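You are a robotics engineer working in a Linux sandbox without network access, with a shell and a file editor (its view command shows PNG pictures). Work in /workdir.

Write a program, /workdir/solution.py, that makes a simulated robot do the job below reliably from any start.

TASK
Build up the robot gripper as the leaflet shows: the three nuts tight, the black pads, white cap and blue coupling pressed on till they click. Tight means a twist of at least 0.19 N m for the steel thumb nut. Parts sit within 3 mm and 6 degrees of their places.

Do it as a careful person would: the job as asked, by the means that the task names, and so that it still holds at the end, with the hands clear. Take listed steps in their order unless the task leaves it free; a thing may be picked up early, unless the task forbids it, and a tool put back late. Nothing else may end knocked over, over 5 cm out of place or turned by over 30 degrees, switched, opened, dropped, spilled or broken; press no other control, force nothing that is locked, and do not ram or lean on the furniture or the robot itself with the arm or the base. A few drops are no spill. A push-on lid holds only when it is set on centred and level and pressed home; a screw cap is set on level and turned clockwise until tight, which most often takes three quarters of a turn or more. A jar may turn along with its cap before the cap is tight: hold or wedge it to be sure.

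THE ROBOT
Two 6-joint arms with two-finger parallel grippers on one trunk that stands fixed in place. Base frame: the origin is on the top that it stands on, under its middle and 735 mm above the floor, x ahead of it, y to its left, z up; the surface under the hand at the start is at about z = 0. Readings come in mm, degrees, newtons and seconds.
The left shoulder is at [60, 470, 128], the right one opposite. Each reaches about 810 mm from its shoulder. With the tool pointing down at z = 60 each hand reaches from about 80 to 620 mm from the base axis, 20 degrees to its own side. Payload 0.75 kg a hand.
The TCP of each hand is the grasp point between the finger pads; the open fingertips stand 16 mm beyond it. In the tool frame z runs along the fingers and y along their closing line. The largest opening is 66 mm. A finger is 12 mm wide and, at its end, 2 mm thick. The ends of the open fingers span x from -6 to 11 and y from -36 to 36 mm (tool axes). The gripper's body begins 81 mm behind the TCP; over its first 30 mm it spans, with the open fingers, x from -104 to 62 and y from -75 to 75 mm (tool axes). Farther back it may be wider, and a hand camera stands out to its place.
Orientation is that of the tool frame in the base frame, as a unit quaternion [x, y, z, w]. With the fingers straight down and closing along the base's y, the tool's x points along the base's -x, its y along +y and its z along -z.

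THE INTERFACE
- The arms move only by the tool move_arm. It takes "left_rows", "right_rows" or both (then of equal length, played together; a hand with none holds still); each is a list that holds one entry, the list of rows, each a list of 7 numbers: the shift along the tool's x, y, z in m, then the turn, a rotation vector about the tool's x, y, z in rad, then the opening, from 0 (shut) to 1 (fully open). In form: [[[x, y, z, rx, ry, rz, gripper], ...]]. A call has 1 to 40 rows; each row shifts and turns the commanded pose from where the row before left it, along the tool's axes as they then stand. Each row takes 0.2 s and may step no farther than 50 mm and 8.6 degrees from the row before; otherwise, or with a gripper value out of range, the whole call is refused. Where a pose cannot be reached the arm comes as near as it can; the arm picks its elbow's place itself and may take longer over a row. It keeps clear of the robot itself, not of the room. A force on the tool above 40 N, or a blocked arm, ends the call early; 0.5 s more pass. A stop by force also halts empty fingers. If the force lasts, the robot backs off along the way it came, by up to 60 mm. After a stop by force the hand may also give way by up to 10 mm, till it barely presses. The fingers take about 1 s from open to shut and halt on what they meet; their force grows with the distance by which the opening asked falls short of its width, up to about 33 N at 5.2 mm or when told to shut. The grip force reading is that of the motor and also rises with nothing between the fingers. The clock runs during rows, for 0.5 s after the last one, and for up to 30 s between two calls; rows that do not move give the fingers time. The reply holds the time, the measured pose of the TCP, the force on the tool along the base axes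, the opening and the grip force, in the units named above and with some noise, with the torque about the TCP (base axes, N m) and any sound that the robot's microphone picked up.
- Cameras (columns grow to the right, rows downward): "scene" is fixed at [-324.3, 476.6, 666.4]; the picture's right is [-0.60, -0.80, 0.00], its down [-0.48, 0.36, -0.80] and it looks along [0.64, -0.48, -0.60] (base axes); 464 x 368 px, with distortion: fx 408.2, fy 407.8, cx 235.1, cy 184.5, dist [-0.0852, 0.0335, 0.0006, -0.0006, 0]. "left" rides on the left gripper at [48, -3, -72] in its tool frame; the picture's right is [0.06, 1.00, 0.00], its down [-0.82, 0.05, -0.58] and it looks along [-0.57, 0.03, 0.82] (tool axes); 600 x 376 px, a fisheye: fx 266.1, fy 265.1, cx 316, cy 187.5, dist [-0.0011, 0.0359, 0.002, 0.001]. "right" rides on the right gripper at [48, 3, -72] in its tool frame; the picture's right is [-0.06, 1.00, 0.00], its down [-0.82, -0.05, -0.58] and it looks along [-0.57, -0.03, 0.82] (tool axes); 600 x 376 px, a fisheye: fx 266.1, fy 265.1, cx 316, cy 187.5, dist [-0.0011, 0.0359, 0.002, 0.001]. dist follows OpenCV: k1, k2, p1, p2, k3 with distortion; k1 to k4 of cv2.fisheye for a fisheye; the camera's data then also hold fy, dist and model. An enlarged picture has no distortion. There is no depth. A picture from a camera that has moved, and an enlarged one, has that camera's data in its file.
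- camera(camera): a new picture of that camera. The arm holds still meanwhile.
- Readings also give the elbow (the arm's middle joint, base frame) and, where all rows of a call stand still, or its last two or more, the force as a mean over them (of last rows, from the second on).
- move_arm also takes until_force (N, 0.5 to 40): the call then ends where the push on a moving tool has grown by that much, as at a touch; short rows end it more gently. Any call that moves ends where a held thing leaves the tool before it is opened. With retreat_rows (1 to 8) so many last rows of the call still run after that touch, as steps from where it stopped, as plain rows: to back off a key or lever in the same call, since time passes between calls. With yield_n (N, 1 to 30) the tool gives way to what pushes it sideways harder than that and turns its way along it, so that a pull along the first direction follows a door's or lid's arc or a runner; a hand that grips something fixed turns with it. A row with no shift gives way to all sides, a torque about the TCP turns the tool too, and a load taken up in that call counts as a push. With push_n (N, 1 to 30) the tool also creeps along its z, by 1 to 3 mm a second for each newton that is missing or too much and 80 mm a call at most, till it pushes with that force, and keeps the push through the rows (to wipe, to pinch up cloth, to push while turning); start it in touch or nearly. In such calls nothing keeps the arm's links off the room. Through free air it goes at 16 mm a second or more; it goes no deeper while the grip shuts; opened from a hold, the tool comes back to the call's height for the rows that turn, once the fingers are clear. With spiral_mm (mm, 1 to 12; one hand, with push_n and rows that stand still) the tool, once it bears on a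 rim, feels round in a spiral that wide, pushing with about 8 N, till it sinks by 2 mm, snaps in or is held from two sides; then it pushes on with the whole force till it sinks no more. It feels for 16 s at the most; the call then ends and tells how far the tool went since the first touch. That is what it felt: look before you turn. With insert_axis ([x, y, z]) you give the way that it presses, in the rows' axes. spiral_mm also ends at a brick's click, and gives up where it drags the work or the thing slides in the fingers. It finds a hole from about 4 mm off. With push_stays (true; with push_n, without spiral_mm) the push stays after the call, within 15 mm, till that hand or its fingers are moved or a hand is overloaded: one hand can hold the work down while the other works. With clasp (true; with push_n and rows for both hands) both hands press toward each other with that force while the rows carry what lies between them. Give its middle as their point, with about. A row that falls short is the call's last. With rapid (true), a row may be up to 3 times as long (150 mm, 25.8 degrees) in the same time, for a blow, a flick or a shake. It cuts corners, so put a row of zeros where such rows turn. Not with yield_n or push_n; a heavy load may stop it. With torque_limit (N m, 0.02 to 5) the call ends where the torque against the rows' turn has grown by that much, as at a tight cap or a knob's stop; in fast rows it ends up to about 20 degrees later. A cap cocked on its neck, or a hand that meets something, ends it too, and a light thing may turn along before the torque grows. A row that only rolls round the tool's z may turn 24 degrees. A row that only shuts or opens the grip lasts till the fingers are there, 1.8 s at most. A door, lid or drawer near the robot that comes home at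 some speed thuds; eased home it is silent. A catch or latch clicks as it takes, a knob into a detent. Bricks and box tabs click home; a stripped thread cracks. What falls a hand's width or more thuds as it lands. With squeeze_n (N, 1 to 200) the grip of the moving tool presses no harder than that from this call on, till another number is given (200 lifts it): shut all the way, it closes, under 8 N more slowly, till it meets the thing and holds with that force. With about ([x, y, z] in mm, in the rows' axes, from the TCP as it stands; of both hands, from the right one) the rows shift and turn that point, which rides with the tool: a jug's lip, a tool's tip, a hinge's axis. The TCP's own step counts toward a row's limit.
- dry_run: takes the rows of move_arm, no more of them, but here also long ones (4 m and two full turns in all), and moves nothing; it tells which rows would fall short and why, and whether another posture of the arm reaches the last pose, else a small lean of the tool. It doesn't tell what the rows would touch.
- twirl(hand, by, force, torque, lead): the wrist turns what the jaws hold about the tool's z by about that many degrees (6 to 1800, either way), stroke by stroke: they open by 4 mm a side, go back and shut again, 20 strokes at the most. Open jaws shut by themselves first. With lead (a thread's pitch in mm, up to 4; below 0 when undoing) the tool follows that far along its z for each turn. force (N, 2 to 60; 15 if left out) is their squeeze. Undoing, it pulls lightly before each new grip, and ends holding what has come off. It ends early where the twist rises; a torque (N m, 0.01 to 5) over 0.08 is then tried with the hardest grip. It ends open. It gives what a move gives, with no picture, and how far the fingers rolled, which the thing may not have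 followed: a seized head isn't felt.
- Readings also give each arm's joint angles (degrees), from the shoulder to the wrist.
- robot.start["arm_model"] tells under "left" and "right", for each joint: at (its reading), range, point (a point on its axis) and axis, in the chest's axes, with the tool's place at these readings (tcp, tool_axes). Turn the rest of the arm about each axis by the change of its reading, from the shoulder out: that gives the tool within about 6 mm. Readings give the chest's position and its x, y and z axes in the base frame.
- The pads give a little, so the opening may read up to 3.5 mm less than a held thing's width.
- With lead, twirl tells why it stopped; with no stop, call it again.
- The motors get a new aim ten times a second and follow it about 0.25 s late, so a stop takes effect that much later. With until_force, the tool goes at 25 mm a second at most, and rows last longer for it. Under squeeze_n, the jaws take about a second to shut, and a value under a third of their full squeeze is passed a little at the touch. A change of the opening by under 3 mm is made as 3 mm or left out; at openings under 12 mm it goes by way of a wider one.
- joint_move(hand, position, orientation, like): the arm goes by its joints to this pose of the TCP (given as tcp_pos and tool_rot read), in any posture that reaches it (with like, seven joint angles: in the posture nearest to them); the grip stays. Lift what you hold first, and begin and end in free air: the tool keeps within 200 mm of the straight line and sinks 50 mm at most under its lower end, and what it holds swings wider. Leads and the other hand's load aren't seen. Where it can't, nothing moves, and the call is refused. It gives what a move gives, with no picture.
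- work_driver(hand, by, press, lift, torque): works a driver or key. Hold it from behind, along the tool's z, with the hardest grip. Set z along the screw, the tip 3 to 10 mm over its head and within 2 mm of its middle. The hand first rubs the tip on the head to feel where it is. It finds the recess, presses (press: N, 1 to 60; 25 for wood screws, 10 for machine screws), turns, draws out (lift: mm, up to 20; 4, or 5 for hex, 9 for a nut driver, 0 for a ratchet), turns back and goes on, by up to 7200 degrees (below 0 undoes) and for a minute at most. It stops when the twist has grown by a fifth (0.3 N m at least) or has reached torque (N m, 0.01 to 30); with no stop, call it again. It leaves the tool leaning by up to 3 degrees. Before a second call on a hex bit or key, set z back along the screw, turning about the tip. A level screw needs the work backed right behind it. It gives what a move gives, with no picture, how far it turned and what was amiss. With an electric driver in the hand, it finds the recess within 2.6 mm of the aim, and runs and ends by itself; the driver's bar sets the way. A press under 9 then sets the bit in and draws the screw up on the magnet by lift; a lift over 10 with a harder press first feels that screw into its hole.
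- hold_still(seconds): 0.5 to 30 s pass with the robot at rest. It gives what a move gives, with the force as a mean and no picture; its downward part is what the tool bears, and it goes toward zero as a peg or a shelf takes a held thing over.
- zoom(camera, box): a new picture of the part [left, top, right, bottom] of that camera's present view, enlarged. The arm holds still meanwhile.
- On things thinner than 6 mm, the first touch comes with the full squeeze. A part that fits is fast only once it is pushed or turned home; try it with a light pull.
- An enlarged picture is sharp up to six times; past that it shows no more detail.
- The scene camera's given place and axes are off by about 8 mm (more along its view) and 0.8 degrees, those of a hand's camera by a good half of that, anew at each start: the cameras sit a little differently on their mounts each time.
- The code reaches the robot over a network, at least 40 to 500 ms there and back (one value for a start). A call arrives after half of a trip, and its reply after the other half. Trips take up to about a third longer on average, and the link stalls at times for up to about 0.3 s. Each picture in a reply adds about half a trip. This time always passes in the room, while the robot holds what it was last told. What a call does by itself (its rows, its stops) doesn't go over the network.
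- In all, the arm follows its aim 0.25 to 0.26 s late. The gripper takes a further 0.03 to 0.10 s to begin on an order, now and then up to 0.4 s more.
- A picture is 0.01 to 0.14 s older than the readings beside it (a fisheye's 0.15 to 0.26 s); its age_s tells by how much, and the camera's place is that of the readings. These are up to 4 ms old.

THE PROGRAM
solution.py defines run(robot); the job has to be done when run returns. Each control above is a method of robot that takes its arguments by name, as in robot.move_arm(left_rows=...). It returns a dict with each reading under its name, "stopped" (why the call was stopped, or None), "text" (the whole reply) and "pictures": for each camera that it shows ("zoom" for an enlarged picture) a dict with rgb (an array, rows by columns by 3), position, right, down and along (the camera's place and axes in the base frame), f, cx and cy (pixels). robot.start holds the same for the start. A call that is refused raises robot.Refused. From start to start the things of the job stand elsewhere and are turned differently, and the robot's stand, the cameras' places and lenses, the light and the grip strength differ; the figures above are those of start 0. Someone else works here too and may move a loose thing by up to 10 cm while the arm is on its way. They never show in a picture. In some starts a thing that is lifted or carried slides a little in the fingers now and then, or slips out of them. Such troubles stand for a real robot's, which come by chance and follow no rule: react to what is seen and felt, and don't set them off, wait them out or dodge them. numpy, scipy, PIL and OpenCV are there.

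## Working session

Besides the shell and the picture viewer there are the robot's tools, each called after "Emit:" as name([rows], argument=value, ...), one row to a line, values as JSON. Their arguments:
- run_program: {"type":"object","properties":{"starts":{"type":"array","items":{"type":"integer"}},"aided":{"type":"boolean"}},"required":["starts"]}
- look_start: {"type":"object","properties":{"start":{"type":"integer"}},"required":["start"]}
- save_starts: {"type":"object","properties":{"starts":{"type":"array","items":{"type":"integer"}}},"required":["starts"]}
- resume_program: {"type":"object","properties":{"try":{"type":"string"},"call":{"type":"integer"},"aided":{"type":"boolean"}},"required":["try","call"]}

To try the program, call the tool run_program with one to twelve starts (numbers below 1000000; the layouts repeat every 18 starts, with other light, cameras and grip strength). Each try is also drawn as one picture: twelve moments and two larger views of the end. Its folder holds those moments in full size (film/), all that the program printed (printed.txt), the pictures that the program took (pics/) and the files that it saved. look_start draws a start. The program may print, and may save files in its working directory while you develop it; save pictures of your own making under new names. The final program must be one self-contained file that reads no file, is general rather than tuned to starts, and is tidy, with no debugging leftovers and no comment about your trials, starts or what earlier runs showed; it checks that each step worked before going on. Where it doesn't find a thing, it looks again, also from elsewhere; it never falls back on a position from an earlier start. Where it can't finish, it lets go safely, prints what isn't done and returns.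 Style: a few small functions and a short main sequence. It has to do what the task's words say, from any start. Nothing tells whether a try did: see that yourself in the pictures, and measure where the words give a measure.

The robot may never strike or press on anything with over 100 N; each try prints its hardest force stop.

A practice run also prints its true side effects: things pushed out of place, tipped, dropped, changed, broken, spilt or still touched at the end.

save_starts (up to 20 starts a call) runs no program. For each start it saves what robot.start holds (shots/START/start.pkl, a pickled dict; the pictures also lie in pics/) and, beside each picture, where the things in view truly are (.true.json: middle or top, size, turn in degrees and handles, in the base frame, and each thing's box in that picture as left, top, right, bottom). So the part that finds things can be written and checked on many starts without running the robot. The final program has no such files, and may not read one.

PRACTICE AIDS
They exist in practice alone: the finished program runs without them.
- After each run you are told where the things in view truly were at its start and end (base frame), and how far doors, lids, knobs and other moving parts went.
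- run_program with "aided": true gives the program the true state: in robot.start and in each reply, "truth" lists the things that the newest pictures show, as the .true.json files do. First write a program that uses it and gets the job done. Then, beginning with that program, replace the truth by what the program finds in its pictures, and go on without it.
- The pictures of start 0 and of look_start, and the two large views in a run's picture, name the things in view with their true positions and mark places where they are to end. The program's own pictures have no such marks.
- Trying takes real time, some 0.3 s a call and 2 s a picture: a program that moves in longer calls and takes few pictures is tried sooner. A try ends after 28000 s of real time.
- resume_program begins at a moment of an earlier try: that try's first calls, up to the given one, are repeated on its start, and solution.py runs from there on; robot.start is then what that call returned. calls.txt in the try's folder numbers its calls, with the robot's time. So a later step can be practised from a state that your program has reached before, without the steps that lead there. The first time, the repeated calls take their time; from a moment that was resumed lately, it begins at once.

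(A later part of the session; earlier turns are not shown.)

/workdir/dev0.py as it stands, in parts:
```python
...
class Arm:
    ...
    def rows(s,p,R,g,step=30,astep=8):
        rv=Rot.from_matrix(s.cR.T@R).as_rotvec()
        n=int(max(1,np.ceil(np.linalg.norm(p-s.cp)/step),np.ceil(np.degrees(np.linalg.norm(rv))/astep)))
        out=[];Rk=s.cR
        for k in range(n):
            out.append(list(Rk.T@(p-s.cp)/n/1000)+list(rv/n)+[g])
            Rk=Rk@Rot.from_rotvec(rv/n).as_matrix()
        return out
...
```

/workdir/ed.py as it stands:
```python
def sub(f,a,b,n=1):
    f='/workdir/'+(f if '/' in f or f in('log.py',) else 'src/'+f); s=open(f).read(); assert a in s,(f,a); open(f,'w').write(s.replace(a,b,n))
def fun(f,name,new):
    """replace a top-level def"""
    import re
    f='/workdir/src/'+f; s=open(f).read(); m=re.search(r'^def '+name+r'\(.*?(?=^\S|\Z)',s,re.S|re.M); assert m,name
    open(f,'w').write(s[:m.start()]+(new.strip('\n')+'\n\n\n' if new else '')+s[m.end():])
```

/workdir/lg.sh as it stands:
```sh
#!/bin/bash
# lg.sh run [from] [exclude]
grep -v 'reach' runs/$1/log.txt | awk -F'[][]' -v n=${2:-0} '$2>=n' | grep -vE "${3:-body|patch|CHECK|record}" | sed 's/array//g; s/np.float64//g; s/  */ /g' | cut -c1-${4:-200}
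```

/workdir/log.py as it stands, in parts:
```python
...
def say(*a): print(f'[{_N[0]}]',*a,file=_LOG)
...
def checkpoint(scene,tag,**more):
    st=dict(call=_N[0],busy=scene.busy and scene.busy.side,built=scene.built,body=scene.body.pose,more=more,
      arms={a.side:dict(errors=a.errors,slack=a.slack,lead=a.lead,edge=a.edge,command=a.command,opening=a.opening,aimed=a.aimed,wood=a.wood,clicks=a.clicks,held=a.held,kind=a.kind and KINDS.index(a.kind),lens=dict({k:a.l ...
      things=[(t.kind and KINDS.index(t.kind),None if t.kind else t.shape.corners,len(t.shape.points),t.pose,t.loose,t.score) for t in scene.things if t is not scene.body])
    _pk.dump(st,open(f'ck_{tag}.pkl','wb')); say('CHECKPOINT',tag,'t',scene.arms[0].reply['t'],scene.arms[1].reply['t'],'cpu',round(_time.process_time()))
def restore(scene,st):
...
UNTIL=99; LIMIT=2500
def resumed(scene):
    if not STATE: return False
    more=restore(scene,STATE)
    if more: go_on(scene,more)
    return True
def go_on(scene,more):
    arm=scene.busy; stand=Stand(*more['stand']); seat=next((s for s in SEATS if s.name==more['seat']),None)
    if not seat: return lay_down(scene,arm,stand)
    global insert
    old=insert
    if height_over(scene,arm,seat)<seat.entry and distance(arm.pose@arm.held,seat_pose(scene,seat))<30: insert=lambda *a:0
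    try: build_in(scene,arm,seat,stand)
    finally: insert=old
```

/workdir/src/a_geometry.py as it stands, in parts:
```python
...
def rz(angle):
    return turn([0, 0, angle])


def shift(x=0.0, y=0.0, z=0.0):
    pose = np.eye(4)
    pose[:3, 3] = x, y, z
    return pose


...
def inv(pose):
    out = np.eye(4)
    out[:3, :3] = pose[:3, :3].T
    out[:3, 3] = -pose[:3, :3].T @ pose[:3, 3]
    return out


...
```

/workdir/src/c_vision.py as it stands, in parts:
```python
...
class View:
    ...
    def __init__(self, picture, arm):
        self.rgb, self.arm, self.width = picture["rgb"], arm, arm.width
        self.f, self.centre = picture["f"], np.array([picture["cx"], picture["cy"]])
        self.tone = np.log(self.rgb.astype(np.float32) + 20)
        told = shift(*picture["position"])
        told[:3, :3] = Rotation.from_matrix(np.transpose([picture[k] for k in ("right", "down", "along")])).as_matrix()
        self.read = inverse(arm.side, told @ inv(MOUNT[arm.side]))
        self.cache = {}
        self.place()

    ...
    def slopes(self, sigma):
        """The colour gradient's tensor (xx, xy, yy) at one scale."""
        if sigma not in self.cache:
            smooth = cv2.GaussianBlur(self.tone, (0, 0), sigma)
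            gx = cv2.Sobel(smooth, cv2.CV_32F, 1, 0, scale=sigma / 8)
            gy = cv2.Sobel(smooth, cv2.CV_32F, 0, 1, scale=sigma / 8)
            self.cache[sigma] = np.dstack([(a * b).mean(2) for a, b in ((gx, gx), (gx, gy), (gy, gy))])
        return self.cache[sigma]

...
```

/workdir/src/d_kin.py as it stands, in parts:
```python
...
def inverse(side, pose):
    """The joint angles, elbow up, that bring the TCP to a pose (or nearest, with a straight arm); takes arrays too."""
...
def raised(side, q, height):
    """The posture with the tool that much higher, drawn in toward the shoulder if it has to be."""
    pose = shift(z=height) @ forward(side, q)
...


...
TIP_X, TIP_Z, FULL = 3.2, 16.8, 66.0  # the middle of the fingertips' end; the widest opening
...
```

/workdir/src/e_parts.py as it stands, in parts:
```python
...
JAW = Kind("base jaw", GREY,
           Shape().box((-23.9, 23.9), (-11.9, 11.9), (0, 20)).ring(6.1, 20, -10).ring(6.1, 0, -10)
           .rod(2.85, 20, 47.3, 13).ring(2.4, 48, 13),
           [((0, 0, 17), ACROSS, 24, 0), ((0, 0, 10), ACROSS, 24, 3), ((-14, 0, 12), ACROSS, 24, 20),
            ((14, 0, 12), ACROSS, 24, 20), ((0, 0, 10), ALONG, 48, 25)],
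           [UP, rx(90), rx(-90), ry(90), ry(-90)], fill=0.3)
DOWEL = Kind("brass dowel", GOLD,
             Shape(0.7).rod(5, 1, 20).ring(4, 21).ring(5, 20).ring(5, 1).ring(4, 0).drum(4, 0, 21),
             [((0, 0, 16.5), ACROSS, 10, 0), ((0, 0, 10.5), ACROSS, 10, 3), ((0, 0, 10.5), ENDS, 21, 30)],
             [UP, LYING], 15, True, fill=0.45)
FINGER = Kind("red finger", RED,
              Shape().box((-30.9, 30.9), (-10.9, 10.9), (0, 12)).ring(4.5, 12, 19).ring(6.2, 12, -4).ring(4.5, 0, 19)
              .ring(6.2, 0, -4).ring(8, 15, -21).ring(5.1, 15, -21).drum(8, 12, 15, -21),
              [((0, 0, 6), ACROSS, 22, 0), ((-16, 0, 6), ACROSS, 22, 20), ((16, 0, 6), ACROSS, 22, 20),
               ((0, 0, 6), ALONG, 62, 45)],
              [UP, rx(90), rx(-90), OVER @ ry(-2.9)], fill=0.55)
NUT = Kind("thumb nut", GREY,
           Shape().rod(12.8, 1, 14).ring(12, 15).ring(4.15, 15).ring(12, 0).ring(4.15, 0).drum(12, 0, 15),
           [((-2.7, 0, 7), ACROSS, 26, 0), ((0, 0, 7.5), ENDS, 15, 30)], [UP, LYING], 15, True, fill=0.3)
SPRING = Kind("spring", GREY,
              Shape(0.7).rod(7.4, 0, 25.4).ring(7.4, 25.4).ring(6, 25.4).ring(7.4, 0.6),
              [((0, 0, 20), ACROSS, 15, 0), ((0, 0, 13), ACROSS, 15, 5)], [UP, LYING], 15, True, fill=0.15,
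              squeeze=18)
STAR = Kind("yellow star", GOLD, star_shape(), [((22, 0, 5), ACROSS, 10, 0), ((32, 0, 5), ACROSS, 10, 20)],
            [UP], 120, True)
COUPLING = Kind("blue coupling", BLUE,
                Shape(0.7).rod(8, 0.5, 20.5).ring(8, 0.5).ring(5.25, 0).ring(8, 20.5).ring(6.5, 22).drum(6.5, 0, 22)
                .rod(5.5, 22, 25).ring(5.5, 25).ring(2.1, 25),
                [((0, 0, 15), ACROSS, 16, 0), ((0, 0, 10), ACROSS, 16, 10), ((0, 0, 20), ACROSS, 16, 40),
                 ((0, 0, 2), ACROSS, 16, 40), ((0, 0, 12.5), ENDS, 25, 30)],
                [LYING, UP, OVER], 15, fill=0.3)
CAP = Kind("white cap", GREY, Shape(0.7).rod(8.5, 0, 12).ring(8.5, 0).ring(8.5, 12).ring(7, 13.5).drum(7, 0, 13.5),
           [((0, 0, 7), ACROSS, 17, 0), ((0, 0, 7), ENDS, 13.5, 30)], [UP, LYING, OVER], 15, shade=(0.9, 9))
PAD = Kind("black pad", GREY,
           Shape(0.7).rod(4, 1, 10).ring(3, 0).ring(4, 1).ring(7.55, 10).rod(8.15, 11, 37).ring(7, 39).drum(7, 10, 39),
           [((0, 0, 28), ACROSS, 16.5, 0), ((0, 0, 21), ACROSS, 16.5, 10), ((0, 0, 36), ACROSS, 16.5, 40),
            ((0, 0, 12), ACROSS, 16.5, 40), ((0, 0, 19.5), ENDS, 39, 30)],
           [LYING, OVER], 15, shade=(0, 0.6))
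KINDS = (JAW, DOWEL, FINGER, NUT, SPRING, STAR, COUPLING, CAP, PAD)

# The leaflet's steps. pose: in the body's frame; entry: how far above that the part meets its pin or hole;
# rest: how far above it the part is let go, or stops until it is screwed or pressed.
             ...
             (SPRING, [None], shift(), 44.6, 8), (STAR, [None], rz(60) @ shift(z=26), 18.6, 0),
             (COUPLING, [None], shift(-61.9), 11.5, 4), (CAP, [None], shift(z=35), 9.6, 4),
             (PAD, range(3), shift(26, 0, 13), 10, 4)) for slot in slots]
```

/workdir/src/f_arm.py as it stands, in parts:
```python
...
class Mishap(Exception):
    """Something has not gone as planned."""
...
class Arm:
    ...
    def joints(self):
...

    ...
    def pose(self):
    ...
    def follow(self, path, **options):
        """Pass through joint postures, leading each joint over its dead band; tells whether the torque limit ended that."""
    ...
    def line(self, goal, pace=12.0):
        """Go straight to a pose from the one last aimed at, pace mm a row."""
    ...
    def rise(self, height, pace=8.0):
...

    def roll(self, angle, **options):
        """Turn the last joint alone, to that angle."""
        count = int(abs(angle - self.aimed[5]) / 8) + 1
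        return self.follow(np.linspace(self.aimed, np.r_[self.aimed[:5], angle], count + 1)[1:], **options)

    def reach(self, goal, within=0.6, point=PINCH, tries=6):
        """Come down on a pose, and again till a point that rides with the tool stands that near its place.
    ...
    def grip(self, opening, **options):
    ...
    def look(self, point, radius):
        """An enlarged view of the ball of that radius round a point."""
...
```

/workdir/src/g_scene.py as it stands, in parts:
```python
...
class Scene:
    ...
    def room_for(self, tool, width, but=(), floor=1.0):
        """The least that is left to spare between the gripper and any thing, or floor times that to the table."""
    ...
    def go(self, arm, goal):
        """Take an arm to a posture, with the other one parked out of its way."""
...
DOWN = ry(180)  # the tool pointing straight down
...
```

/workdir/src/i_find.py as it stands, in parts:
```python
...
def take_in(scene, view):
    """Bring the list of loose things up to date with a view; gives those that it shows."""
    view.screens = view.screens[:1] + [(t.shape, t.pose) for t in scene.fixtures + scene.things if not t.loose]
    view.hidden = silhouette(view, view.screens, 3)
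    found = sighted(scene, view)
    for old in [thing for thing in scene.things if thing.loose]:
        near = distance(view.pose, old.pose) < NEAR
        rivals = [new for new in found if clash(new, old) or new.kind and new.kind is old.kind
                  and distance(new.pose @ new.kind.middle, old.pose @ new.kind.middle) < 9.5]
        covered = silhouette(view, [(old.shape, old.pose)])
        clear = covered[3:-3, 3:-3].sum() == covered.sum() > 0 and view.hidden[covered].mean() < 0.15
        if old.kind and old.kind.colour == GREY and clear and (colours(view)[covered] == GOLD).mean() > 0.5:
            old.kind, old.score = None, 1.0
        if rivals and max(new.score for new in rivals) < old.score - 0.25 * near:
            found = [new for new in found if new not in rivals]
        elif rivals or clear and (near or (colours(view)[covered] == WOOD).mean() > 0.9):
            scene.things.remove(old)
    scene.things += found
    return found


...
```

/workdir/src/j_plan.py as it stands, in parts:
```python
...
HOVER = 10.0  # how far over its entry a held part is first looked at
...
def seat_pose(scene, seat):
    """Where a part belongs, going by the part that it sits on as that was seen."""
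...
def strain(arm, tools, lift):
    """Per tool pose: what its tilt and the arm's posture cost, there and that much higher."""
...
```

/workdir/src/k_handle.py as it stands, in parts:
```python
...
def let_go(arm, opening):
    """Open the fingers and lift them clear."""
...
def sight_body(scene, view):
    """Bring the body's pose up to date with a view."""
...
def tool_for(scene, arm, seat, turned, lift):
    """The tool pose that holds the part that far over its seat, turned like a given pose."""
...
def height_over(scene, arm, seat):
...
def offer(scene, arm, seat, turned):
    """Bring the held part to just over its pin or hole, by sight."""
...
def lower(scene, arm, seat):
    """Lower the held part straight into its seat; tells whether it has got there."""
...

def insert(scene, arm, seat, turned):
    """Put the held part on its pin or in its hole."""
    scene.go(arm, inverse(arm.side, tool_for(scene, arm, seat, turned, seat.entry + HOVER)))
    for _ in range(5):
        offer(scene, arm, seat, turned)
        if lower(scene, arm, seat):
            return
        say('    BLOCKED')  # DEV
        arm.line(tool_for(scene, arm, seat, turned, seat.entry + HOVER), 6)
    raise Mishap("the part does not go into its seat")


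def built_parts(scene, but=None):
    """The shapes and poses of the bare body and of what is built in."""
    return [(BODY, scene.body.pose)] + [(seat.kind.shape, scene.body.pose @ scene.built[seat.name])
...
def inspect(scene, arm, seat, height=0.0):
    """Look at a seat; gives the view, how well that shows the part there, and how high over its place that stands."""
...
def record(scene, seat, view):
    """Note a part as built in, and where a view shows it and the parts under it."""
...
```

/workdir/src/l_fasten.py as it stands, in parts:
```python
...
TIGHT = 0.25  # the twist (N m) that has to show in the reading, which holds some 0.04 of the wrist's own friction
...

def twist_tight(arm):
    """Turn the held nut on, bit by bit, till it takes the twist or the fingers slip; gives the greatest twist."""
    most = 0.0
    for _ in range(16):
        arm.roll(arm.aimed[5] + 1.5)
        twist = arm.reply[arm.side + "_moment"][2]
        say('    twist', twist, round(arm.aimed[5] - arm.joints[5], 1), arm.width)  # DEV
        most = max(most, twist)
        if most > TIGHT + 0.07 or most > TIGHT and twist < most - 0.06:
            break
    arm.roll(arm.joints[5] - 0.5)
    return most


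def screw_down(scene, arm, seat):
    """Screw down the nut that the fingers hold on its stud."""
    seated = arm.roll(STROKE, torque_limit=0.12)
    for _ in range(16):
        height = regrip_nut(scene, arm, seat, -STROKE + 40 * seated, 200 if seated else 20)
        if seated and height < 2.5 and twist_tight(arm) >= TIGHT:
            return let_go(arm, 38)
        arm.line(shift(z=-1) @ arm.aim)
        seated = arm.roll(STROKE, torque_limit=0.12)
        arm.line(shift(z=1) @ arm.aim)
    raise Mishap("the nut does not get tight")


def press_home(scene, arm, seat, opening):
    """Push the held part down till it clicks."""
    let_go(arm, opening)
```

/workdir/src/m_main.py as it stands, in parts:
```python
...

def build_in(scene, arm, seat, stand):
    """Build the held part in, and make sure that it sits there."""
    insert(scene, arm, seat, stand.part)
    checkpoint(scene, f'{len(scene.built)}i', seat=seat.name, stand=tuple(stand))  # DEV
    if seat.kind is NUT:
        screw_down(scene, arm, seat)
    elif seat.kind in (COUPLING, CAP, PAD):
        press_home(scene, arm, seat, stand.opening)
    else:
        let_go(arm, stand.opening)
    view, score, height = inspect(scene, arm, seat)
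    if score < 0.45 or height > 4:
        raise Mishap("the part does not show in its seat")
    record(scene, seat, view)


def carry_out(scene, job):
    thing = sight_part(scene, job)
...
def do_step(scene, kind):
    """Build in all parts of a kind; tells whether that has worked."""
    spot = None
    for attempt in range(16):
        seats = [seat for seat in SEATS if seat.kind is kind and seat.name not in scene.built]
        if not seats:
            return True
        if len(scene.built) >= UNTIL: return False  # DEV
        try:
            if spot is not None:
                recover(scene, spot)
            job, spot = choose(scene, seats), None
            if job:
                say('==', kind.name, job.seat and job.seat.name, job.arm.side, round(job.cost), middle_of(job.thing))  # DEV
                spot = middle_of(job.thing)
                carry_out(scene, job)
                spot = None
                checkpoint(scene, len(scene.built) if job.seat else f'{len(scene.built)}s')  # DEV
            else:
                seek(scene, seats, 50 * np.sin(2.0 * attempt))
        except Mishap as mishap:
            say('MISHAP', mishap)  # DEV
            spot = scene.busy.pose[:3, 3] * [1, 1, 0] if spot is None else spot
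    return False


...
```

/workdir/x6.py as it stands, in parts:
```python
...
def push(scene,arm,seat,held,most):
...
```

```bash
cd /workdir; ./lg.sh 025_start4 0 'body|patch|CHECK|record|held|closer|shut|seen' | head -150
```

```text
[710] == blue coupling None right 184 [ 71.37 -55.72 7.57]
[731] == blue coupling blue coupling right 73 [ 350. -240. 8.]
[747] off [10.08 -9.9 3.24 0.98 -2.82 2.03]
[755] off [ 1.2 -1.28 2.81 -1.39 0.93 -0.16]
[762] off [ 0.53 -1.69 0.72 0.22 -0.39 -0.06]
[768] off [ 0.41 1.11 3.12 -0.41 -0.21 0.05]
[773] off [-0.99 -0.19 3.44 -0.22 0.32 0.04]
[774] lower 8.5 [ 0.03 0.56 10.05 0.15 0.35] [0.1, 1.9, 1.9] 0
[775] lower 2.5 [0.35 0.15 7.57 0.08 0.31] [-1.9, 0.2, 7.0] 0
[776] push [0.73 0.17 6.7 0.17 0.17] lag [ 1.23 -0.09 7.06] [-1.4, -0.3, 8.6] 0 14.8 1770.3
[777] push [0.49 0.02 5.05 0.01 0.01] lag [ 0.93 -0.17 8.38] [-3.2, -6.3, 11.2] 0 14.8 1771.6
[778] push [ 0.52 0.16 4.21 -0.13 -0.29] lag [ 0.84 0.04 10.5 ] [-3.8, -8.8, 14.9] 0 14.8 1772.8
[779] push [ 0.88 0.06 3.84 -0.1 -0.42] lag [ 1.14 -0.05 13.11] [-4.4, -3.5, 17.4] 0 14.8 1774.0
[780] push [ 0.94 0.06 3.66 -0.08 -0.56] lag [ 1.14 -0.05 15.91] [-4.9, -3.8, 19.4] 0 14.8 1775.2
[781] TEXT heard: snap
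[781] push [ 0.79 0.16 -0.52 0.15 -0.6 ] lag [ 0.97 -0.02 14.74] [-4.6, -3.9, 20.1] 1 15.0 1776.2
[782] eased [ 0.65 0.14 -0.34 0.08 0.08] lag [ 1.16 -0.04 1.27] [-0.6, -3.4, -2.7] 1 14.8 1777.8
[785] inspect [-0.33 -0.07 0.04 -0.5 0.2 0. ] 0.83
[786] inspect [-0.36 -0.13 0.06 -0.48 0.26 -0. ] 0.82
[786] == white cap white cap right 0 [ 342.53 -383.01 6.61]
[800] off [-13.51 -12.49 20.45 -2.63 -0.1 -1.12]
[807] off [ 0.54 -0.04 3.85 -0.09 -0.14 0.19]
[808] lower 6.6 [ 0.51 0.69 6.85 -0.01 -0.18] [0.6, 0.2, 9.8] 1
[809] lower 2.5 [ 0.31 -0.31 1.36 -0.07 -0.1 ] [0.0, 0.6, 4.0] 1
[810] push [ 0.5 0.06 1.14 0.09 -0.17] lag [ 0.27 -0.36 1.72] [0.0, 1.4, 10.1] 1 15.9 1828.3
[811] push [ 0.41 0.1 1.14 0.27 -0.05] lag [ 0.26 -0.36 4.71] [-2.2, -4.7, 9.7] 1 15.9 1829.5
[812] TEXT heard: snap
[812] push [ 0.18 -0.32 -0.05 0.23 0.06] lag [ 0.06 -0.75 6.52] [-0.4, -0.6, 15.7] 2 15.9 1830.7
[813] eased [ 0.18 -0.35 0.06 0.18 0.08] lag [ 0.06 -0.75 1.11] [-3.7, -8.6, 1.3] 2 15.9 1831.9
[816] inspect [-0.09 -0.43 0.39 0.8 -0.21 -0. ] 0.77
[817] inspect [-0.1 -0.42 0.34 0.82 -0.21 -0. ] 0.78
[817] == black pad black pad 1 right 73 [ 369.35 -337.88 8.48]
[832] off [-2.71 6.26 9.62 2.97 -0.14 -0.67]
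[840] off [-1.09 -0.5 4.33 -0.36 -0.05 0.04]
[845] off [ 0.06 -0.19 3.92 -0.06 0.18 -0.03]
[846] lower 7.0 [ 0.58 -0.62 6.73 0.02 -0.1 ] [1.3, 0.5, 1.5] 2
[847] lower 2.5 [ 0.57 -0.43 1.77 0.04 -0.19] [0.0, 1.2, 3.3] 2
[848] push [ 0.65 -0.37 1.63 0.36 -0.63] lag [ 0.88 -0.5 2.26] [3.4, 2.4, 6.6] 2 15.2 1899.6
[849] push [ 0.68 -0.16 1.56 0.56 -0.79] lag [ 0.97 -0.39 5.17] [1.4, 0.3, 9.5] 2 15.2 1900.8
[850] push [ 0.72 0.01 1.42 0.93 -0.96] lag [ 1.16 -0.38 7.97] [5.2, 2.5, 13.4] 2 15.2 1902.0
[851] push [ 0.74 0.04 1.32 0.91 -1.05] lag [ 1.16 -0.38 10.87] [1.1, -2.4, 14.5] 2 15.2 1903.0
[852] TEXT heard: snap
[852] push [ 0.8 -0. 0.45 1.02 -1.28] lag [ 1.24 -0.56 12.99] [3.0, 0.0, 16.7] 3 15.2 1904.0
[853] eased [ 0.3 -0.37 0.64 0.29 -0.81] lag [ 0.47 -0.58 1.29] [-0.5, -0.3, -2.7] 3 15.2 1905.5
[856] inspect [ 0.07 -0.23 0.77 0.02 -0.06 -0. ] 0.8
[857] inspect [-0.06 -0.66 0.85 0.55 -0.27 -0. ] 0.8
[857] == black pad None right 147 [440.44 -64.4 7.1 ]
[875] == black pad black pad 2 right 73 [ 90. -200. 8.15]
[889] off [-14.79 2.95 6.93 1.69 1.64 0.66]
[896] off [-0.37 0.63 2.84 0.02 0.06 0.04]
[899] off [ 0.29 0.24 4.6 0.1 -0.13 0. ]
[900] lower 7.0 [-0.2 -0.52 8.65 -0.08 -0.31] [0.3, 2.5, 4.6] 3
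[901] lower 2.5 [ 0.25 -0.72 8.02 -0.34 -0.62] [-1.9, 1.0, 8.0] 3
[902] push [ 0.41 -0.46 1.2 -0.12 -0.12] lag [0.05 0.66 2.65] [-1.4, 0.3, 4.4] 3 15.3 1998.5
[903] push [ 0.38 -0.62 1.08 -0.57 -0.26] lag [-0.03 0.77 5.47] [-3.1, 1.2, 7.1] 3 15.3 1999.5
[904] push [ 0.45 -0.68 1.01 -0.62 -0.54] lag [-0.13 0.78 8.38] [-2.9, 0.4, 8.9] 3 15.3 2000.7
[905] eased [ 0.01 -0.19 1.33 -0.77 -0.37] lag [-0.35 0.28 1.31] [0.1, 1.1, -3.4] 3 15.3 2001.9
[908] inspect [ 0.35 0.2 1.68 -0.04 -0.14 -0. ] 0.7
[915] touch [ 0.76 -1.58 3.42 -0.32 -0.42] lag [0.91 0.95 3.45] [2.2, 5.4, 12.3] 3 0.0 2019.7
[917] push [ 1. -2.25 3.4 -0.46 -0.51] lag [1.31 1.35 6.43] [1.3, 4.4, 13.7] 3 0.0 2021.0
[918] TEXT heard: snap
[918] push [ 0.24 -2.08 2.46 -0.69 -0.66] lag [1.4 0.36 8.5 ] [0.6, 1.4, 15.4] 4 0.0 2022.2
[919] eased [-0.25 -0.4 2.36 -0.08 -0.24] lag [ 0.51 -0.24 0.87] [-3.6, -7.5, -0.2] 4 0.0 2023.4
[922] inspect [-0.07 0.06 1.01 0.28 -0.41 -0. ] 0.84
[922] == black pad None left 161 [436.55 6.62 8.28]
[942] == black pad black pad 3 left 74 [ 90. 160. 8.15]
[955] off [-2.91 -1.01 7.71 0.07 -0.11 -0.54]
[960] off [ 0.6 0.74 4.46 -0.23 0.92 -0.09]
[967] off [ 0.09 0.04 7.23 -0.04 -0.41 0.1 ]
[968] lower 7.0 [ 0.25 0.53 9.3 1.53 -0.08] [-0.6, 2.7, 6.7] 0
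[969] lower 2.5 [-0.11 1.39 8.82 1.55 -0.38] [-1.0, 2.5, 9.5] 0
[970] push [-0.34 1.72 1.78 1.52 -0.09] lag [ 1.33 -0.07 5.52] [-3.0, 10.7, 7.5] 0 15.3 2131.6
[971] push [-0.45 1.85 1.71 1.75 -0.21] lag [ 1.35 -0.05 8.41] [-0.7, -0.5, 11.0] 0 15.3 2132.6
[972] push [-0.56 1.98 1.65 2.09 -0.44] lag [ 1.29 -0.03 11.31] [-1.7, 0.4, 14.2] 0 15.3 2133.6
[973] push [-0.57 2.16 1.48 2.3 -0.56] lag [ 1.32 -0.11 14.11] [-2.5, 1.3, 15.0] 0 15.3 2134.7
[974] TEXT heard: snap
[974] push [-1.01 2.22 0.71 2.29 -0.97] lag [ 1.45 0.41 16.32] [-3.6, 0.2, 18.1] 1 15.3 2135.7
[975] eased [-0.7 1.94 2.12 0.92 -0.03] lag [1.99 0.31 2.6 ] [1.0, 7.9, -4.5] 1 15.3 2137.4
[978] inspect [ 0.1 0.1 -0.34 -0.16 0.17 0. ] 0.8
[979] inspect [ 0.09 0.47 0.04 -0.25 0.05 -0. ] 0.83
```

```bash
cd /workdir; cp -r src src_bak2; python3 - <<'EOF'
import ed
ed.sub('c_vision.py',"        self.tone = np.log(self.rgb.astype(np.float32) + 20)\n","")
ed.sub('c_vision.py',"cv2.GaussianBlur(self.tone, (0, 0), sigma)","cv2.GaussianBlur(np.log(self.rgb.astype(np.float32) + 20), (0, 0), sigma)")
ed.sub('i_find.py',"    scene.things += found\n    return found","    scene.things += found\n    view.cache.clear()\n    return found")
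ed.sub('e_parts.py',"(COUPLING, [None], shift(-61.9), 11.5, 4), (CAP, [None], shift(z=35), 9.6, 4),\n             (PAD, range(3), shift(26, 0, 13), 10, 4))",
 "(COUPLING, [None], shift(-61.9), 11.5, 4), (CAP, [None], shift(z=35.2), 9.4, 2),\n             (PAD, range(3), shift(26, 0, 13.4), 9.6, 2))")
ed.sub('e_parts.py',"KINDS = (JAW, DOWEL, FINGER, NUT, SPRING, STAR, COUPLING, CAP, PAD)\n","KINDS = (JAW, DOWEL, FINGER, NUT, SPRING, STAR, COUPLING, CAP, PAD)\nPRESSED = (COUPLING, CAP, PAD)\n")
ed.sub('f_arm.py','''    def roll(self, angle, **options):
        """Turn the last joint alone, to that angle."""
        count = int(abs(angle - self.aimed[5]) / 8) + 1
        return self.follow(np.linspace(self.aimed, np.r_[self.aimed[:5], angle], count + 1)[1:], **options)
''','''    def push(self, done, give):
        """Aim lower and lower till done() holds, or till the tool trails by that much or pushes hard; tells which."""
        while not done():
            if (self.pose - self.aim)[2, 3] > give or self.reply[self.side + "_force"][2] > 30:
                return False
            self.line(shift(z=-3) @ self.aim, 3)
            say('    push', (self.pose - self.aim)[:3, 3], self.pose[2, 3].round(1), self.reply[self.side + '_force'], self.clicks)  # DEV
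        return True

    def ease(self):
        """Take back a push."""
        self.line(shift(z=max((self.pose - self.aim)[2, 3] - 1, 0)) @ self.aim, 4)

    def roll(self, angle, dwell=0, **options):
        """Turn the last joint alone, to that angle, and stay there for some rows."""
        path = np.linspace(self.aimed, np.r_[self.aimed[:5], angle], int(abs(angle - self.aimed[5]) / 8) + 2)
        return self.follow([*path[1:], *[path[-1]] * dwell], **options)
''')
ed.fun('k_handle.py','insert','''
def insert(scene, arm, seat, turned):
    """Put the held part on its pin or in its hole."""
    above = tool_for(scene, arm, seat, turned, seat.entry + HOVER)
    scene.go(arm, raised(arm.side, inverse(arm.side, above), 26))
    arm.reach(above, 3, arm.held, 1)
    for _ in range(5):
        offer(scene, arm, seat, turned)
        if lower(scene, arm, seat) or seat.kind in PRESSED and arm.push(lambda: height_over(scene, arm, seat) < seat.rest + 3, 11):
            return
        say('    BLOCKED')  # DEV
        arm.line(tool_for(scene, arm, seat, turned, seat.entry + HOVER), 6)
    raise Mishap("the part does not go into its seat")
''')
ed.fun('l_fasten.py','twist_tight','''
def twist_tight(arm):
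    """Turn the held nut on, bit by bit, till it takes the twist or the fingers slip; gives the greatest steady twist."""
    twists, most = [0.0, 0.0], 0.0
    while len(twists) < 20 and most < TIGHT + 0.04:
        arm.roll(arm.aimed[5] + 1.5, dwell=3)
        twists.append(arm.reply[arm.side + "_moment"][2])
        most = max(most, np.mean(twists[-3:]))
    say('    twist', np.array(twists), round(arm.aimed[5] - arm.joints[5], 1), arm.width)  # DEV
    arm.roll(arm.joints[5] - 0.5)
    return most
''')
ed.fun('l_fasten.py','press_home','''
def click_in(arm, clicks):
    """Push down till there has been one more click than that; tells whether there has."""
    clicked = arm.push(lambda: arm.clicks > clicks, 28)
    arm.ease()
    return clicked


def press_on_top(scene, arm, seat):
    """Press a part that stands in its seat with the shut fingertips; tells whether it has clicked."""
    tip, top = shift(TIP_X, 0, TIP_Z), seat.kind.middle @ seat.kind.middle
    spot = (seat_pose(scene, seat) @ top)[:3, 3]
    tools = np.array([shift(*spot) @ rz(yaw) @ DOWN @ inv(tip) for yaw in range(0, 360, 15)])
    tool = tools[(strain(arm, tools, 25) - [3 * min(scene.room_for(tool, 0), 8) for tool in tools]).argmin()]
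    scene.go(arm, inverse(arm.side, shift(z=45) @ tool))
    arm.grip(0)
    sight_body(scene, arm.look(spot, 70))
    arm.reach(shift(*(seat_pose(scene, seat) @ top)[:3, 3] - spot + [0, 0, seat.entry + 3]) @ tool, 0.7, tip)
    clicked = click_in(arm, arm.clicks)
    arm.rise(30)
    arm.grip(40)
    return clicked
''')
ed.fun('m_main.py','build_in','''
def build_in(scene, arm, seat, stand):
    """Build the held part in, and make sure that it sits there."""
    clicks = arm.clicks
    insert(scene, arm, seat, stand.part)
    checkpoint(scene, f'{len(scene.built)}i', seat=seat.name, stand=tuple(stand))  # DEV
    if seat.kind is NUT:
        screw_down(scene, arm, seat)
    loose = seat.kind in PRESSED and not click_in(arm, clicks)
    let_go(arm, stand.opening)
    if loose:
        press_on_top(scene, arm, seat)
    view, score, height = inspect(scene, arm, seat)
    if score < 0.45 or height > 4:
        raise Mishap("the part does not show in its seat")
    record(scene, seat, view)
''')
ed.sub('l_fasten.py',"            return let_go(arm, 38)\n","            return\n")
ed.sub('m_main.py',"except Mishap as mishap:","except (Mishap, scene.busy.robot.Refused) as mishap:")
EOF
sed -i 's/^def resumed(scene):/def _mem(): return int(open("\/proc\/self\/status").read().split("VmHWM:")[1].split()[0])\/\/1024\ndef resumed(scene):/; s/round(_time.process_time()))/round(_time.process_time()),"mem",_mem(),_time.strftime("%H:%M:%S"))/' log.py
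python3 build.py log.py LIMIT=1600; python3 -c "import solution"; 
cat > mon.sh <<'EOF'
while true; do (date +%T; free -m | sed -n 2p; ps -eo rss,pcpu,cmd --sort=-rss | head -8 | cut -c1-100) >> /workdir/v/mon.log; sleep 120; done
EOF
nohup setsid bash mon.sh >/dev/null 2>&1 &
```

```text
(no output)
```

Emit:
run_program(starts=[0,1,2,3,11,13])

```text
start 0: the program crashed; ended at 1961 s after 890 calls; force stops 2, the hardest at 47 N; side effects: none; picture: runs/026_start0/film.png
truly, at the start (base frame, mm): base jaw middle [220.0, 97.0, 24.0], turned 54.0 degrees; brass dowel middle [421.0, 1.0, 11.0], turned -7.0 degrees; gripper finger middle [338.0, 81.0, 8.0], turned 155.0 degrees; base jaw middle [118.0, 67.0, 24.0], turned 112.0 degrees; brass dowel middle [414.0, -269.0, 11.0], turned 69.0 degrees; gripper finger middle [134.0, 195.0, 8.0], turned 8.0 degrees; base jaw middle [123.0, 291.0, 24.0], turned 121.0 degrees; brass dowel middle [401.0, -82.0, 11.0], turned -19.0 degrees; gripper finger middle [289.0, 229.0, 8.0], turned -119.0 degrees; ejector spring middle [406.0, 132.0, 13.0], turned 19.0 degrees; ejector star middle [482.0, 225.0, 4.0], turned 20.0 degrees; steel thumb nut middle [342.0, -416.0, 8.0], turned 156.0 degrees; grip pad middle [432.0, -189.0, 8.0], turned 59.0 degrees; steel thumb nut middle [448.0, -361.0, 8.0], turned 74.0 degrees; grip pad middle [351.0, -350.0, 8.0], turned -129.0 degrees; steel thumb nut middle [343.0, -165.0, 8.0], turned 56.0 degrees
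truly, at the end (base frame, mm): base jaw middle [339.0, -20.0, 70.0], turned 0.0 degrees; brass dowel middle [328.0, -20.0, 66.0], turned 7.0 degrees; gripper finger middle [262.0, -61.0, 73.0], turned -120.0 degrees; base jaw middle [225.0, 101.0, 24.0], turned 115.0 degrees; brass dowel middle [232.0, 85.0, 35.0], turned -157.0 degrees; gripper finger middle [332.0, -20.0, 73.0], turned 0.0 degrees; base jaw middle [258.0, -67.0, 70.0], turned -120.0 degrees; brass dowel middle [263.0, -57.0, 66.0], turned -2.0 degrees; gripper finger middle [224.0, 104.0, 32.0], turned 150.0 degrees; ejector spring middle [286.0, -21.0, 71.0], turned -135.0 degrees; ejector star middle [278.0, -21.0, 88.0], turned -85.0 degrees; steel thumb nut middle [218.0, 115.0, 13.0], turned -155.0 degrees; grip pad middle [432.0, -189.0, 8.0], turned 59.0 degrees; steel thumb nut middle [252.0, -78.0, 85.0], turned 117.0 degrees; grip pad middle [217.0, 120.0, 53.0], turned -156.0 degrees; steel thumb nut middle [351.0, -20.0, 85.0], turned 53.0 degrees
Traceback (most recent call last):
  File "solution.py", line 1668, in run
    scene.travel(arm, PARKED)
    ~~~~~~~~~~~~^^^^^^^^^^^^^
  File "solution.py", line 793, in travel
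    arm.follow([(arm.joints * 2 + path[0]) / 3, *path[:-1], (before + goal * 2) / 3, goal, goal])
    ~~~~~~~~~~^^^^^^^^^^^^^^^^^^^^^^^^^^^^^^^^^^^^^^^^^^^^^^^^^^^^^^^^^^^^^^^^^^^^^^^^^^^^^^^^^^^
  File "solution.py", line 659, in follow
    self.note(self.robot.move_arm(**{self.side + "_rows": [rows[first:first + 40]]}, **options))
              ~~~~~~~~~~~~~~~~~~~^^^^^^^^^^^^^^^^^^^^^^^^^^^^^^^^^^^^^^^^^^^^^^^^^^^^^^^^^^^^^^
  File "solution.py", line 1687, in g
    r=f(**k)
Refused: row 13 steps farther than a row can; nothing moved

start 1: the program crashed; ended at 3340 s after 1550 calls; force stops 3, the hardest at 40 N; side effects: none; picture: runs/026_start1/film.png
truly, at the start (base frame, mm): base jaw middle [374.0, 138.0, 24.0], turned 76.0 degrees; brass dowel middle [416.0, -14.0, 11.0], turned 96.0 degrees; gripper finger middle [328.0, 225.0, 8.0], turned 81.0 degrees; base jaw middle [195.0, 94.0, 24.0], turned -116.0 degrees; brass dowel middle [290.0, 85.0, 11.0], turned -114.0 degrees; gripper finger middle [221.0, 199.0, 8.0], turned 132.0 degrees; base jaw middle [79.0, 256.0, 24.0], turned 28.0 degrees; brass dowel middle [260.0, -126.0, 11.0], turned 5.0 degrees; gripper finger middle [168.0, 299.0, 8.0], turned 1.0 degrees; ejector spring middle [354.0, 46.0, 13.0], turned -131.0 degrees; ejector star middle [429.0, 311.0, 4.0], turned -175.0 degrees; steel thumb nut middle [475.0, -195.0, 8.0], turned 110.0 degrees; grip pad middle [358.0, -191.0, 8.0], turned 89.0 degrees; steel thumb nut middle [449.0, -309.0, 8.0], turned -88.0 degrees; grip pad middle [199.0, -336.0, 8.0], turned 120.0 degrees; steel thumb nut middle [183.0, -70.0, 8.0], turned 154.0 degrees
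truly, at the end (base frame, mm): base jaw middle [258.0, 26.0, 70.0], turned 119.0 degrees; brass dowel middle [419.0, 29.0, 5.0], turned -104.0 degrees; gripper finger middle [262.0, 21.0, 73.0], turned 120.0 degrees; base jaw middle [401.0, -28.0, 24.0], turned -111.0 degrees; brass dowel middle [264.0, 17.0, 66.0], turned -90.0 degrees; gripper finger middle [401.0, -21.0, 27.0], turned -105.0 degrees; base jaw middle [258.0, -67.0, 70.0], turned -121.0 degrees; gripper finger middle [261.0, -60.0, 73.0], turned -121.0 degrees; ejector spring middle [285.0, -20.0, 71.0], turned -68.0 degrees; ejector star middle [287.0, -28.0, 88.0], turned 18.0 degrees; steel thumb nut middle [396.0, -39.0, 39.0], turned -14.0 degrees; grip pad middle [299.0, -39.0, 66.0], turned 12.0 degrees; steel thumb nut middle [252.0, 37.0, 85.0], turned -52.0 degrees; grip pad middle [406.0, -1.0, 45.0], turned 78.0 degrees; steel thumb nut middle [252.0, -77.0, 85.0], turned -162.0 degrees; grip pad middle [273.0, 3.0, 91.0], turned 136.0 degrees
Traceback (most recent call last):
  File "solution.py", line 1668, in run
    scene.travel(arm, PARKED)
    ~~~~~~~~~~~~^^^^^^^^^^^^^
  File "solution.py", line 793, in travel
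    arm.follow([(arm.joints * 2 + path[0]) / 3, *path[:-1], (before + goal * 2) / 3, goal, goal])
    ~~~~~~~~~~^^^^^^^^^^^^^^^^^^^^^^^^^^^^^^^^^^^^^^^^^^^^^^^^^^^^^^^^^^^^^^^^^^^^^^^^^^^^^^^^^^^
  File "solution.py", line 659, in follow
    self.note(self.robot.move_arm(**{self.side + "_rows": [rows[first:first + 40]]}, **options))
              ~~~~~~~~~~~~~~~~~~~^^^^^^^^^^^^^^^^^^^^^^^^^^^^^^^^^^^^^^^^^^^^^^^^^^^^^^^^^^^^^^
  File "solution.py", line 1687, in g
    r=f(**k)
Refused: row 20 steps farther than a row can; nothing moved

start 2: the program crashed; ended at 2119 s after 1006 calls; force stops 4, the hardest at 53 N; side effects: pad board was pushed out of place; picture: runs/026_start2/film.png
truly, at the start (base frame, mm): base jaw middle [117.0, -180.0, 24.0], turned 150.0 degrees; brass dowel middle [175.0, -256.0, 11.0], turned 19.0 degrees; gripper finger middle [399.0, 49.0, 8.0], turned -106.0 degrees; base jaw middle [155.0, -19.0, 24.0], turned -124.0 degrees; brass dowel middle [323.0, -151.0, 11.0], turned 109.0 degrees; gripper finger middle [171.0, -109.0, 8.0], turned 179.0 degrees; base jaw middle [165.0, 225.0, 24.0], turned 161.0 degrees; brass dowel middle [404.0, -359.0, 11.0], turned 76.0 degrees; gripper finger middle [480.0, 293.0, 8.0], turned -109.0 degrees; ejector spring middle [373.0, -25.0, 13.0], turned -98.0 degrees; ejector star middle [364.0, 242.0, 4.0], turned 131.0 degrees; steel thumb nut middle [369.0, -303.0, 8.0], turned -85.0 degrees; grip pad middle [324.0, 99.0, 8.0], turned -146.0 degrees; steel thumb nut middle [438.0, -268.0, 8.0], turned 176.0 degrees; grip pad middle [381.0, -238.0, 8.0], turned 89.0 degrees; steel thumb nut middle [328.0, -384.0, 8.0], turned 148.0 degrees
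truly, at the end (base frame, mm): brass dowel middle [264.0, 17.0, 66.0], turned 52.0 degrees; gripper finger middle [261.0, -61.0, 73.0], turned -120.0 degrees; base jaw middle [258.0, -67.0, 70.0], turned -120.0 degrees; brass dowel middle [328.0, -20.0, 66.0], turned 94.0 degrees; gripper finger middle [332.0, -20.0, 73.0], turned 1.0 degrees; base jaw middle [258.0, 27.0, 70.0], turned 119.0 degrees; brass dowel middle [264.0, -57.0, 66.0], turned 122.0 degrees; gripper finger middle [262.0, 21.0, 73.0], turned 119.0 degrees; ejector spring middle [285.0, -21.0, 71.0], turned 154.0 degrees; ejector star middle [289.0, -27.0, 88.0], turned 29.0 degrees; steel thumb nut middle [252.0, 37.0, 85.0], turned -53.0 degrees; grip pad middle [324.0, 99.0, 8.0], turned -146.0 degrees; steel thumb nut middle [351.0, -20.0, 85.0], turned -169.0 degrees; grip pad middle [381.0, -238.0, 8.0], turned 89.0 degrees; steel thumb nut middle [252.0, -77.0, 85.0], turned -179.0 degrees; grip pad middle [177.0, -355.0, 8.0], turned 104.0 degrees
Traceback (most recent call last):
  File "solution.py", line 1668, in run
    scene.travel(arm, PARKED)
    ~~~~~~~~~~~~^^^^^^^^^^^^^
  File "solution.py", line 793, in travel
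    arm.follow([(arm.joints * 2 + path[0]) / 3, *path[:-1], (before + goal * 2) / 3, goal, goal])
    ~~~~~~~~~~^^^^^^^^^^^^^^^^^^^^^^^^^^^^^^^^^^^^^^^^^^^^^^^^^^^^^^^^^^^^^^^^^^^^^^^^^^^^^^^^^^^
  File "solution.py", line 659, in follow
    self.note(self.robot.move_arm(**{self.side + "_rows": [rows[first:first + 40]]}, **options))
              ~~~~~~~~~~~~~~~~~~~^^^^^^^^^^^^^^^^^^^^^^^^^^^^^^^^^^^^^^^^^^^^^^^^^^^^^^^^^^^^^^
  File "solution.py", line 1687, in g
    r=f(**k)
Refused: row 10 steps farther than a row can; nothing moved

start 3: the program ran to its end; ended at 1974 s after 945 calls; force stops 0; side effects: none; picture: runs/026_start3/film.png
truly, at the start (base frame, mm): base jaw middle [441.0, 113.0, 24.0], turned -62.0 degrees; brass dowel middle [455.0, -151.0, 11.0], turned -41.0 degrees; gripper finger middle [88.0, -123.0, 8.0], turned 17.0 degrees; base jaw middle [87.0, 160.0, 24.0], turned -94.0 degrees; brass dowel middle [341.0, -342.0, 11.0], turned 128.0 degrees; gripper finger middle [200.0, 139.0, 8.0], turned 70.0 degrees; base jaw middle [317.0, 247.0, 24.0], turned -124.0 degrees; brass dowel middle [241.0, -130.0, 11.0], turned 117.0 degrees; gripper finger middle [352.0, 173.0, 8.0], turned -86.0 degrees; ejector spring middle [289.0, -361.0, 13.0], turned 48.0 degrees; ejector star middle [392.0, -104.0, 4.0], turned -105.0 degrees; steel thumb nut middle [167.0, 22.0, 8.0], turned -153.0 degrees; grip pad middle [445.0, -363.0, 8.0], turned 129.0 degrees; steel thumb nut middle [333.0, -225.0, 8.0], turned -179.0 degrees; grip pad middle [474.0, -310.0, 8.0], turned -112.0 degrees; steel thumb nut middle [443.0, -210.0, 8.0], turned 44.0 degrees
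truly, at the end (base frame, mm): base jaw middle [258.0, -66.0, 70.0], turned -120.0 degrees; brass dowel middle [328.0, -20.0, 66.0], turned -52.0 degrees; gripper finger middle [332.0, -20.0, 73.0], turned -1.0 degrees; base jaw middle [339.0, -20.0, 70.0], turned -1.0 degrees; brass dowel middle [264.0, 17.0, 66.0], turned -172.0 degrees; gripper finger middle [262.0, -61.0, 73.0], turned -119.0 degrees; base jaw middle [258.0, 27.0, 70.0], turned 120.0 degrees; brass dowel middle [264.0, -57.0, 66.0], turned 118.0 degrees; gripper finger middle [261.0, 21.0, 73.0], turned 120.0 degrees; ejector spring middle [286.0, -20.0, 71.0], turned 103.0 degrees; ejector star middle [277.0, -20.0, 88.0], turned -90.0 degrees; steel thumb nut middle [351.0, -20.0, 85.0], turned 176.0 degrees; grip pad middle [311.0, -20.0, 91.0], turned -28.0 degrees; steel thumb nut middle [252.0, -77.0, 85.0], turned -180.0 degrees; grip pad middle [272.0, -43.0, 91.0], turned -176.0 degrees; steel thumb nut middle [252.0, 37.0, 85.0], turned 72.0 degrees
The gripper is built up.

start 11: the program ran to its end; ended at 2691 s after 1095 calls; force stops 1, the hardest at 40 N; side effects: none; picture: runs/026_start11/film.png
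truly, at the start (base frame, mm): base jaw middle [279.0, 130.0, 24.0], turned -126.0 degrees; brass dowel middle [274.0, 68.0, 11.0], turned -60.0 degrees; gripper finger middle [438.0, 189.0, 8.0], turned -168.0 degrees; base jaw middle [119.0, 216.0, 24.0], turned 81.0 degrees; brass dowel middle [79.0, -66.0, 11.0], turned 117.0 degrees; gripper finger middle [337.0, 176.0, 8.0], turned 91.0 degrees; base jaw middle [154.0, 109.0, 24.0], turned 129.0 degrees; brass dowel middle [172.0, 47.0, 5.0], turned -4.0 degrees; gripper finger middle [200.0, 311.0, 8.0], turned 158.0 degrees; ejector spring middle [466.0, -211.0, 13.0], turned 62.0 degrees; ejector star middle [152.0, 27.0, 4.0], turned 88.0 degrees; steel thumb nut middle [456.0, -413.0, 8.0], turned 1.0 degrees; grip pad middle [268.0, -127.0, 8.0], turned 134.0 degrees; steel thumb nut middle [193.0, -110.0, 8.0], turned -104.0 degrees; grip pad middle [421.0, -13.0, 8.0], turned -90.0 degrees; steel thumb nut middle [352.0, -99.0, 8.0], turned -62.0 degrees
truly, at the end (base frame, mm): base jaw middle [258.0, -67.0, 70.0], turned -120.0 degrees; brass dowel middle [328.0, -20.0, 66.0], turned -26.0 degrees; gripper finger middle [262.0, -61.0, 73.0], turned -119.0 degrees; base jaw middle [339.0, -20.0, 70.0], turned -1.0 degrees; gripper finger middle [333.0, -20.0, 73.0], turned -1.0 degrees; base jaw middle [258.0, 27.0, 70.0], turned 120.0 degrees; brass dowel middle [263.0, -57.0, 66.0], turned -54.0 degrees; gripper finger middle [261.0, 21.0, 74.0], turned 121.0 degrees; ejector spring middle [466.0, -211.0, 13.0], turned 62.0 degrees; ejector star middle [152.0, 26.0, 4.0], turned 86.0 degrees; steel thumb nut middle [252.0, 37.0, 87.0], turned 147.0 degrees; grip pad middle [268.0, -127.0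, 8.0], turned 134.0 degrees; steel thumb nut middle [351.0, -20.0, 85.0], turned -138.0 degrees; grip pad middle [421.0, -13.0, 8.0], turned -90.0 degrees; steel thumb nut middle [252.0, -77.0, 85.0], turned 28.0 degrees; grip pad middle [220.0, -366.0, 8.0], turned -118.0 degrees
Not done: thumb nut 2, spring, yellow star, blue coupling, white cap, black pad 1, black pad 2, black pad 3

start 13: the program ran to its end; ended at 2855 s after 1273 calls; force stops 0; side effects: none; picture: runs/026_start13/film.png
truly, at the start (base frame, mm): base jaw middle [56.0, 77.0, 24.0], turned 175.0 degrees; brass dowel middle [425.0, -283.0, 11.0], turned 95.0 degrees; gripper finger middle [188.0, 312.0, 8.0], turned -166.0 degrees; base jaw middle [313.0, 141.0, 24.0], turned 158.0 degrees; brass dowel middle [178.0, 64.0, 11.0], turned -31.0 degrees; gripper finger middle [297.0, 73.0, 8.0], turned 19.0 degrees; base jaw middle [438.0, 128.0, 24.0], turned -94.0 degrees; brass dowel middle [149.0, -279.0, 11.0], turned 10.0 degrees; gripper finger middle [407.0, 19.0, 8.0], turned -160.0 degrees; ejector spring middle [325.0, -423.0, 13.0], turned -91.0 degrees; ejector star middle [458.0, 268.0, 4.0], turned 50.0 degrees; steel thumb nut middle [547.0, -309.0, 8.0], turned 80.0 degrees; grip pad middle [445.0, -214.0, 8.0], turned -31.0 degrees; steel thumb nut middle [311.0, -127.0, 8.0], turned -111.0 degrees; grip pad middle [376.0, -400.0, 8.0], turned -106.0 degrees; steel thumb nut middle [406.0, -47.0, 8.0], turned -106.0 degrees
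truly, at the end (base frame, mm): base jaw middle [260.0, -67.0, 82.0], turned -55.0 degrees; brass dowel middle [254.0, -59.0, 57.0], turned 136.0 degrees; gripper finger middle [262.0, 21.0, 74.0], turned 119.0 degrees; base jaw middle [258.0, 27.0, 70.0], turned 120.0 degrees; brass dowel middle [264.0, 17.0, 66.0], turned -17.0 degrees; gripper finger middle [250.0, -67.0, 86.0], turned -31.0 degrees; base jaw middle [339.0, -20.0, 70.0], turned -1.0 degrees; brass dowel middle [328.0, -20.0, 66.0], turned -21.0 degrees; gripper finger middle [332.0, -20.0, 73.0], turned 0.0 degrees; ejector spring middle [325.0, -423.0, 13.0], turned -91.0 degrees; ejector star middle [458.0, 268.0, 4.0], turned 50.0 degrees; steel thumb nut middle [252.0, 38.0, 91.0], turned -30.0 degrees; grip pad middle [445.0, -214.0, 8.0], turned -31.0 degrees; steel thumb nut middle [351.0, -20.0, 85.0], turned -6.0 degrees; grip pad middle [376.0, -400.0, 8.0], turned -106.0 degrees; steel thumb nut middle [267.0, -77.0, 103.0], turned -161.0 degrees
Not done: thumb nut 2, thumb nut 3, spring, yellow star, blue coupling, white cap, black pad 1, black pad 2, black pad 3
```

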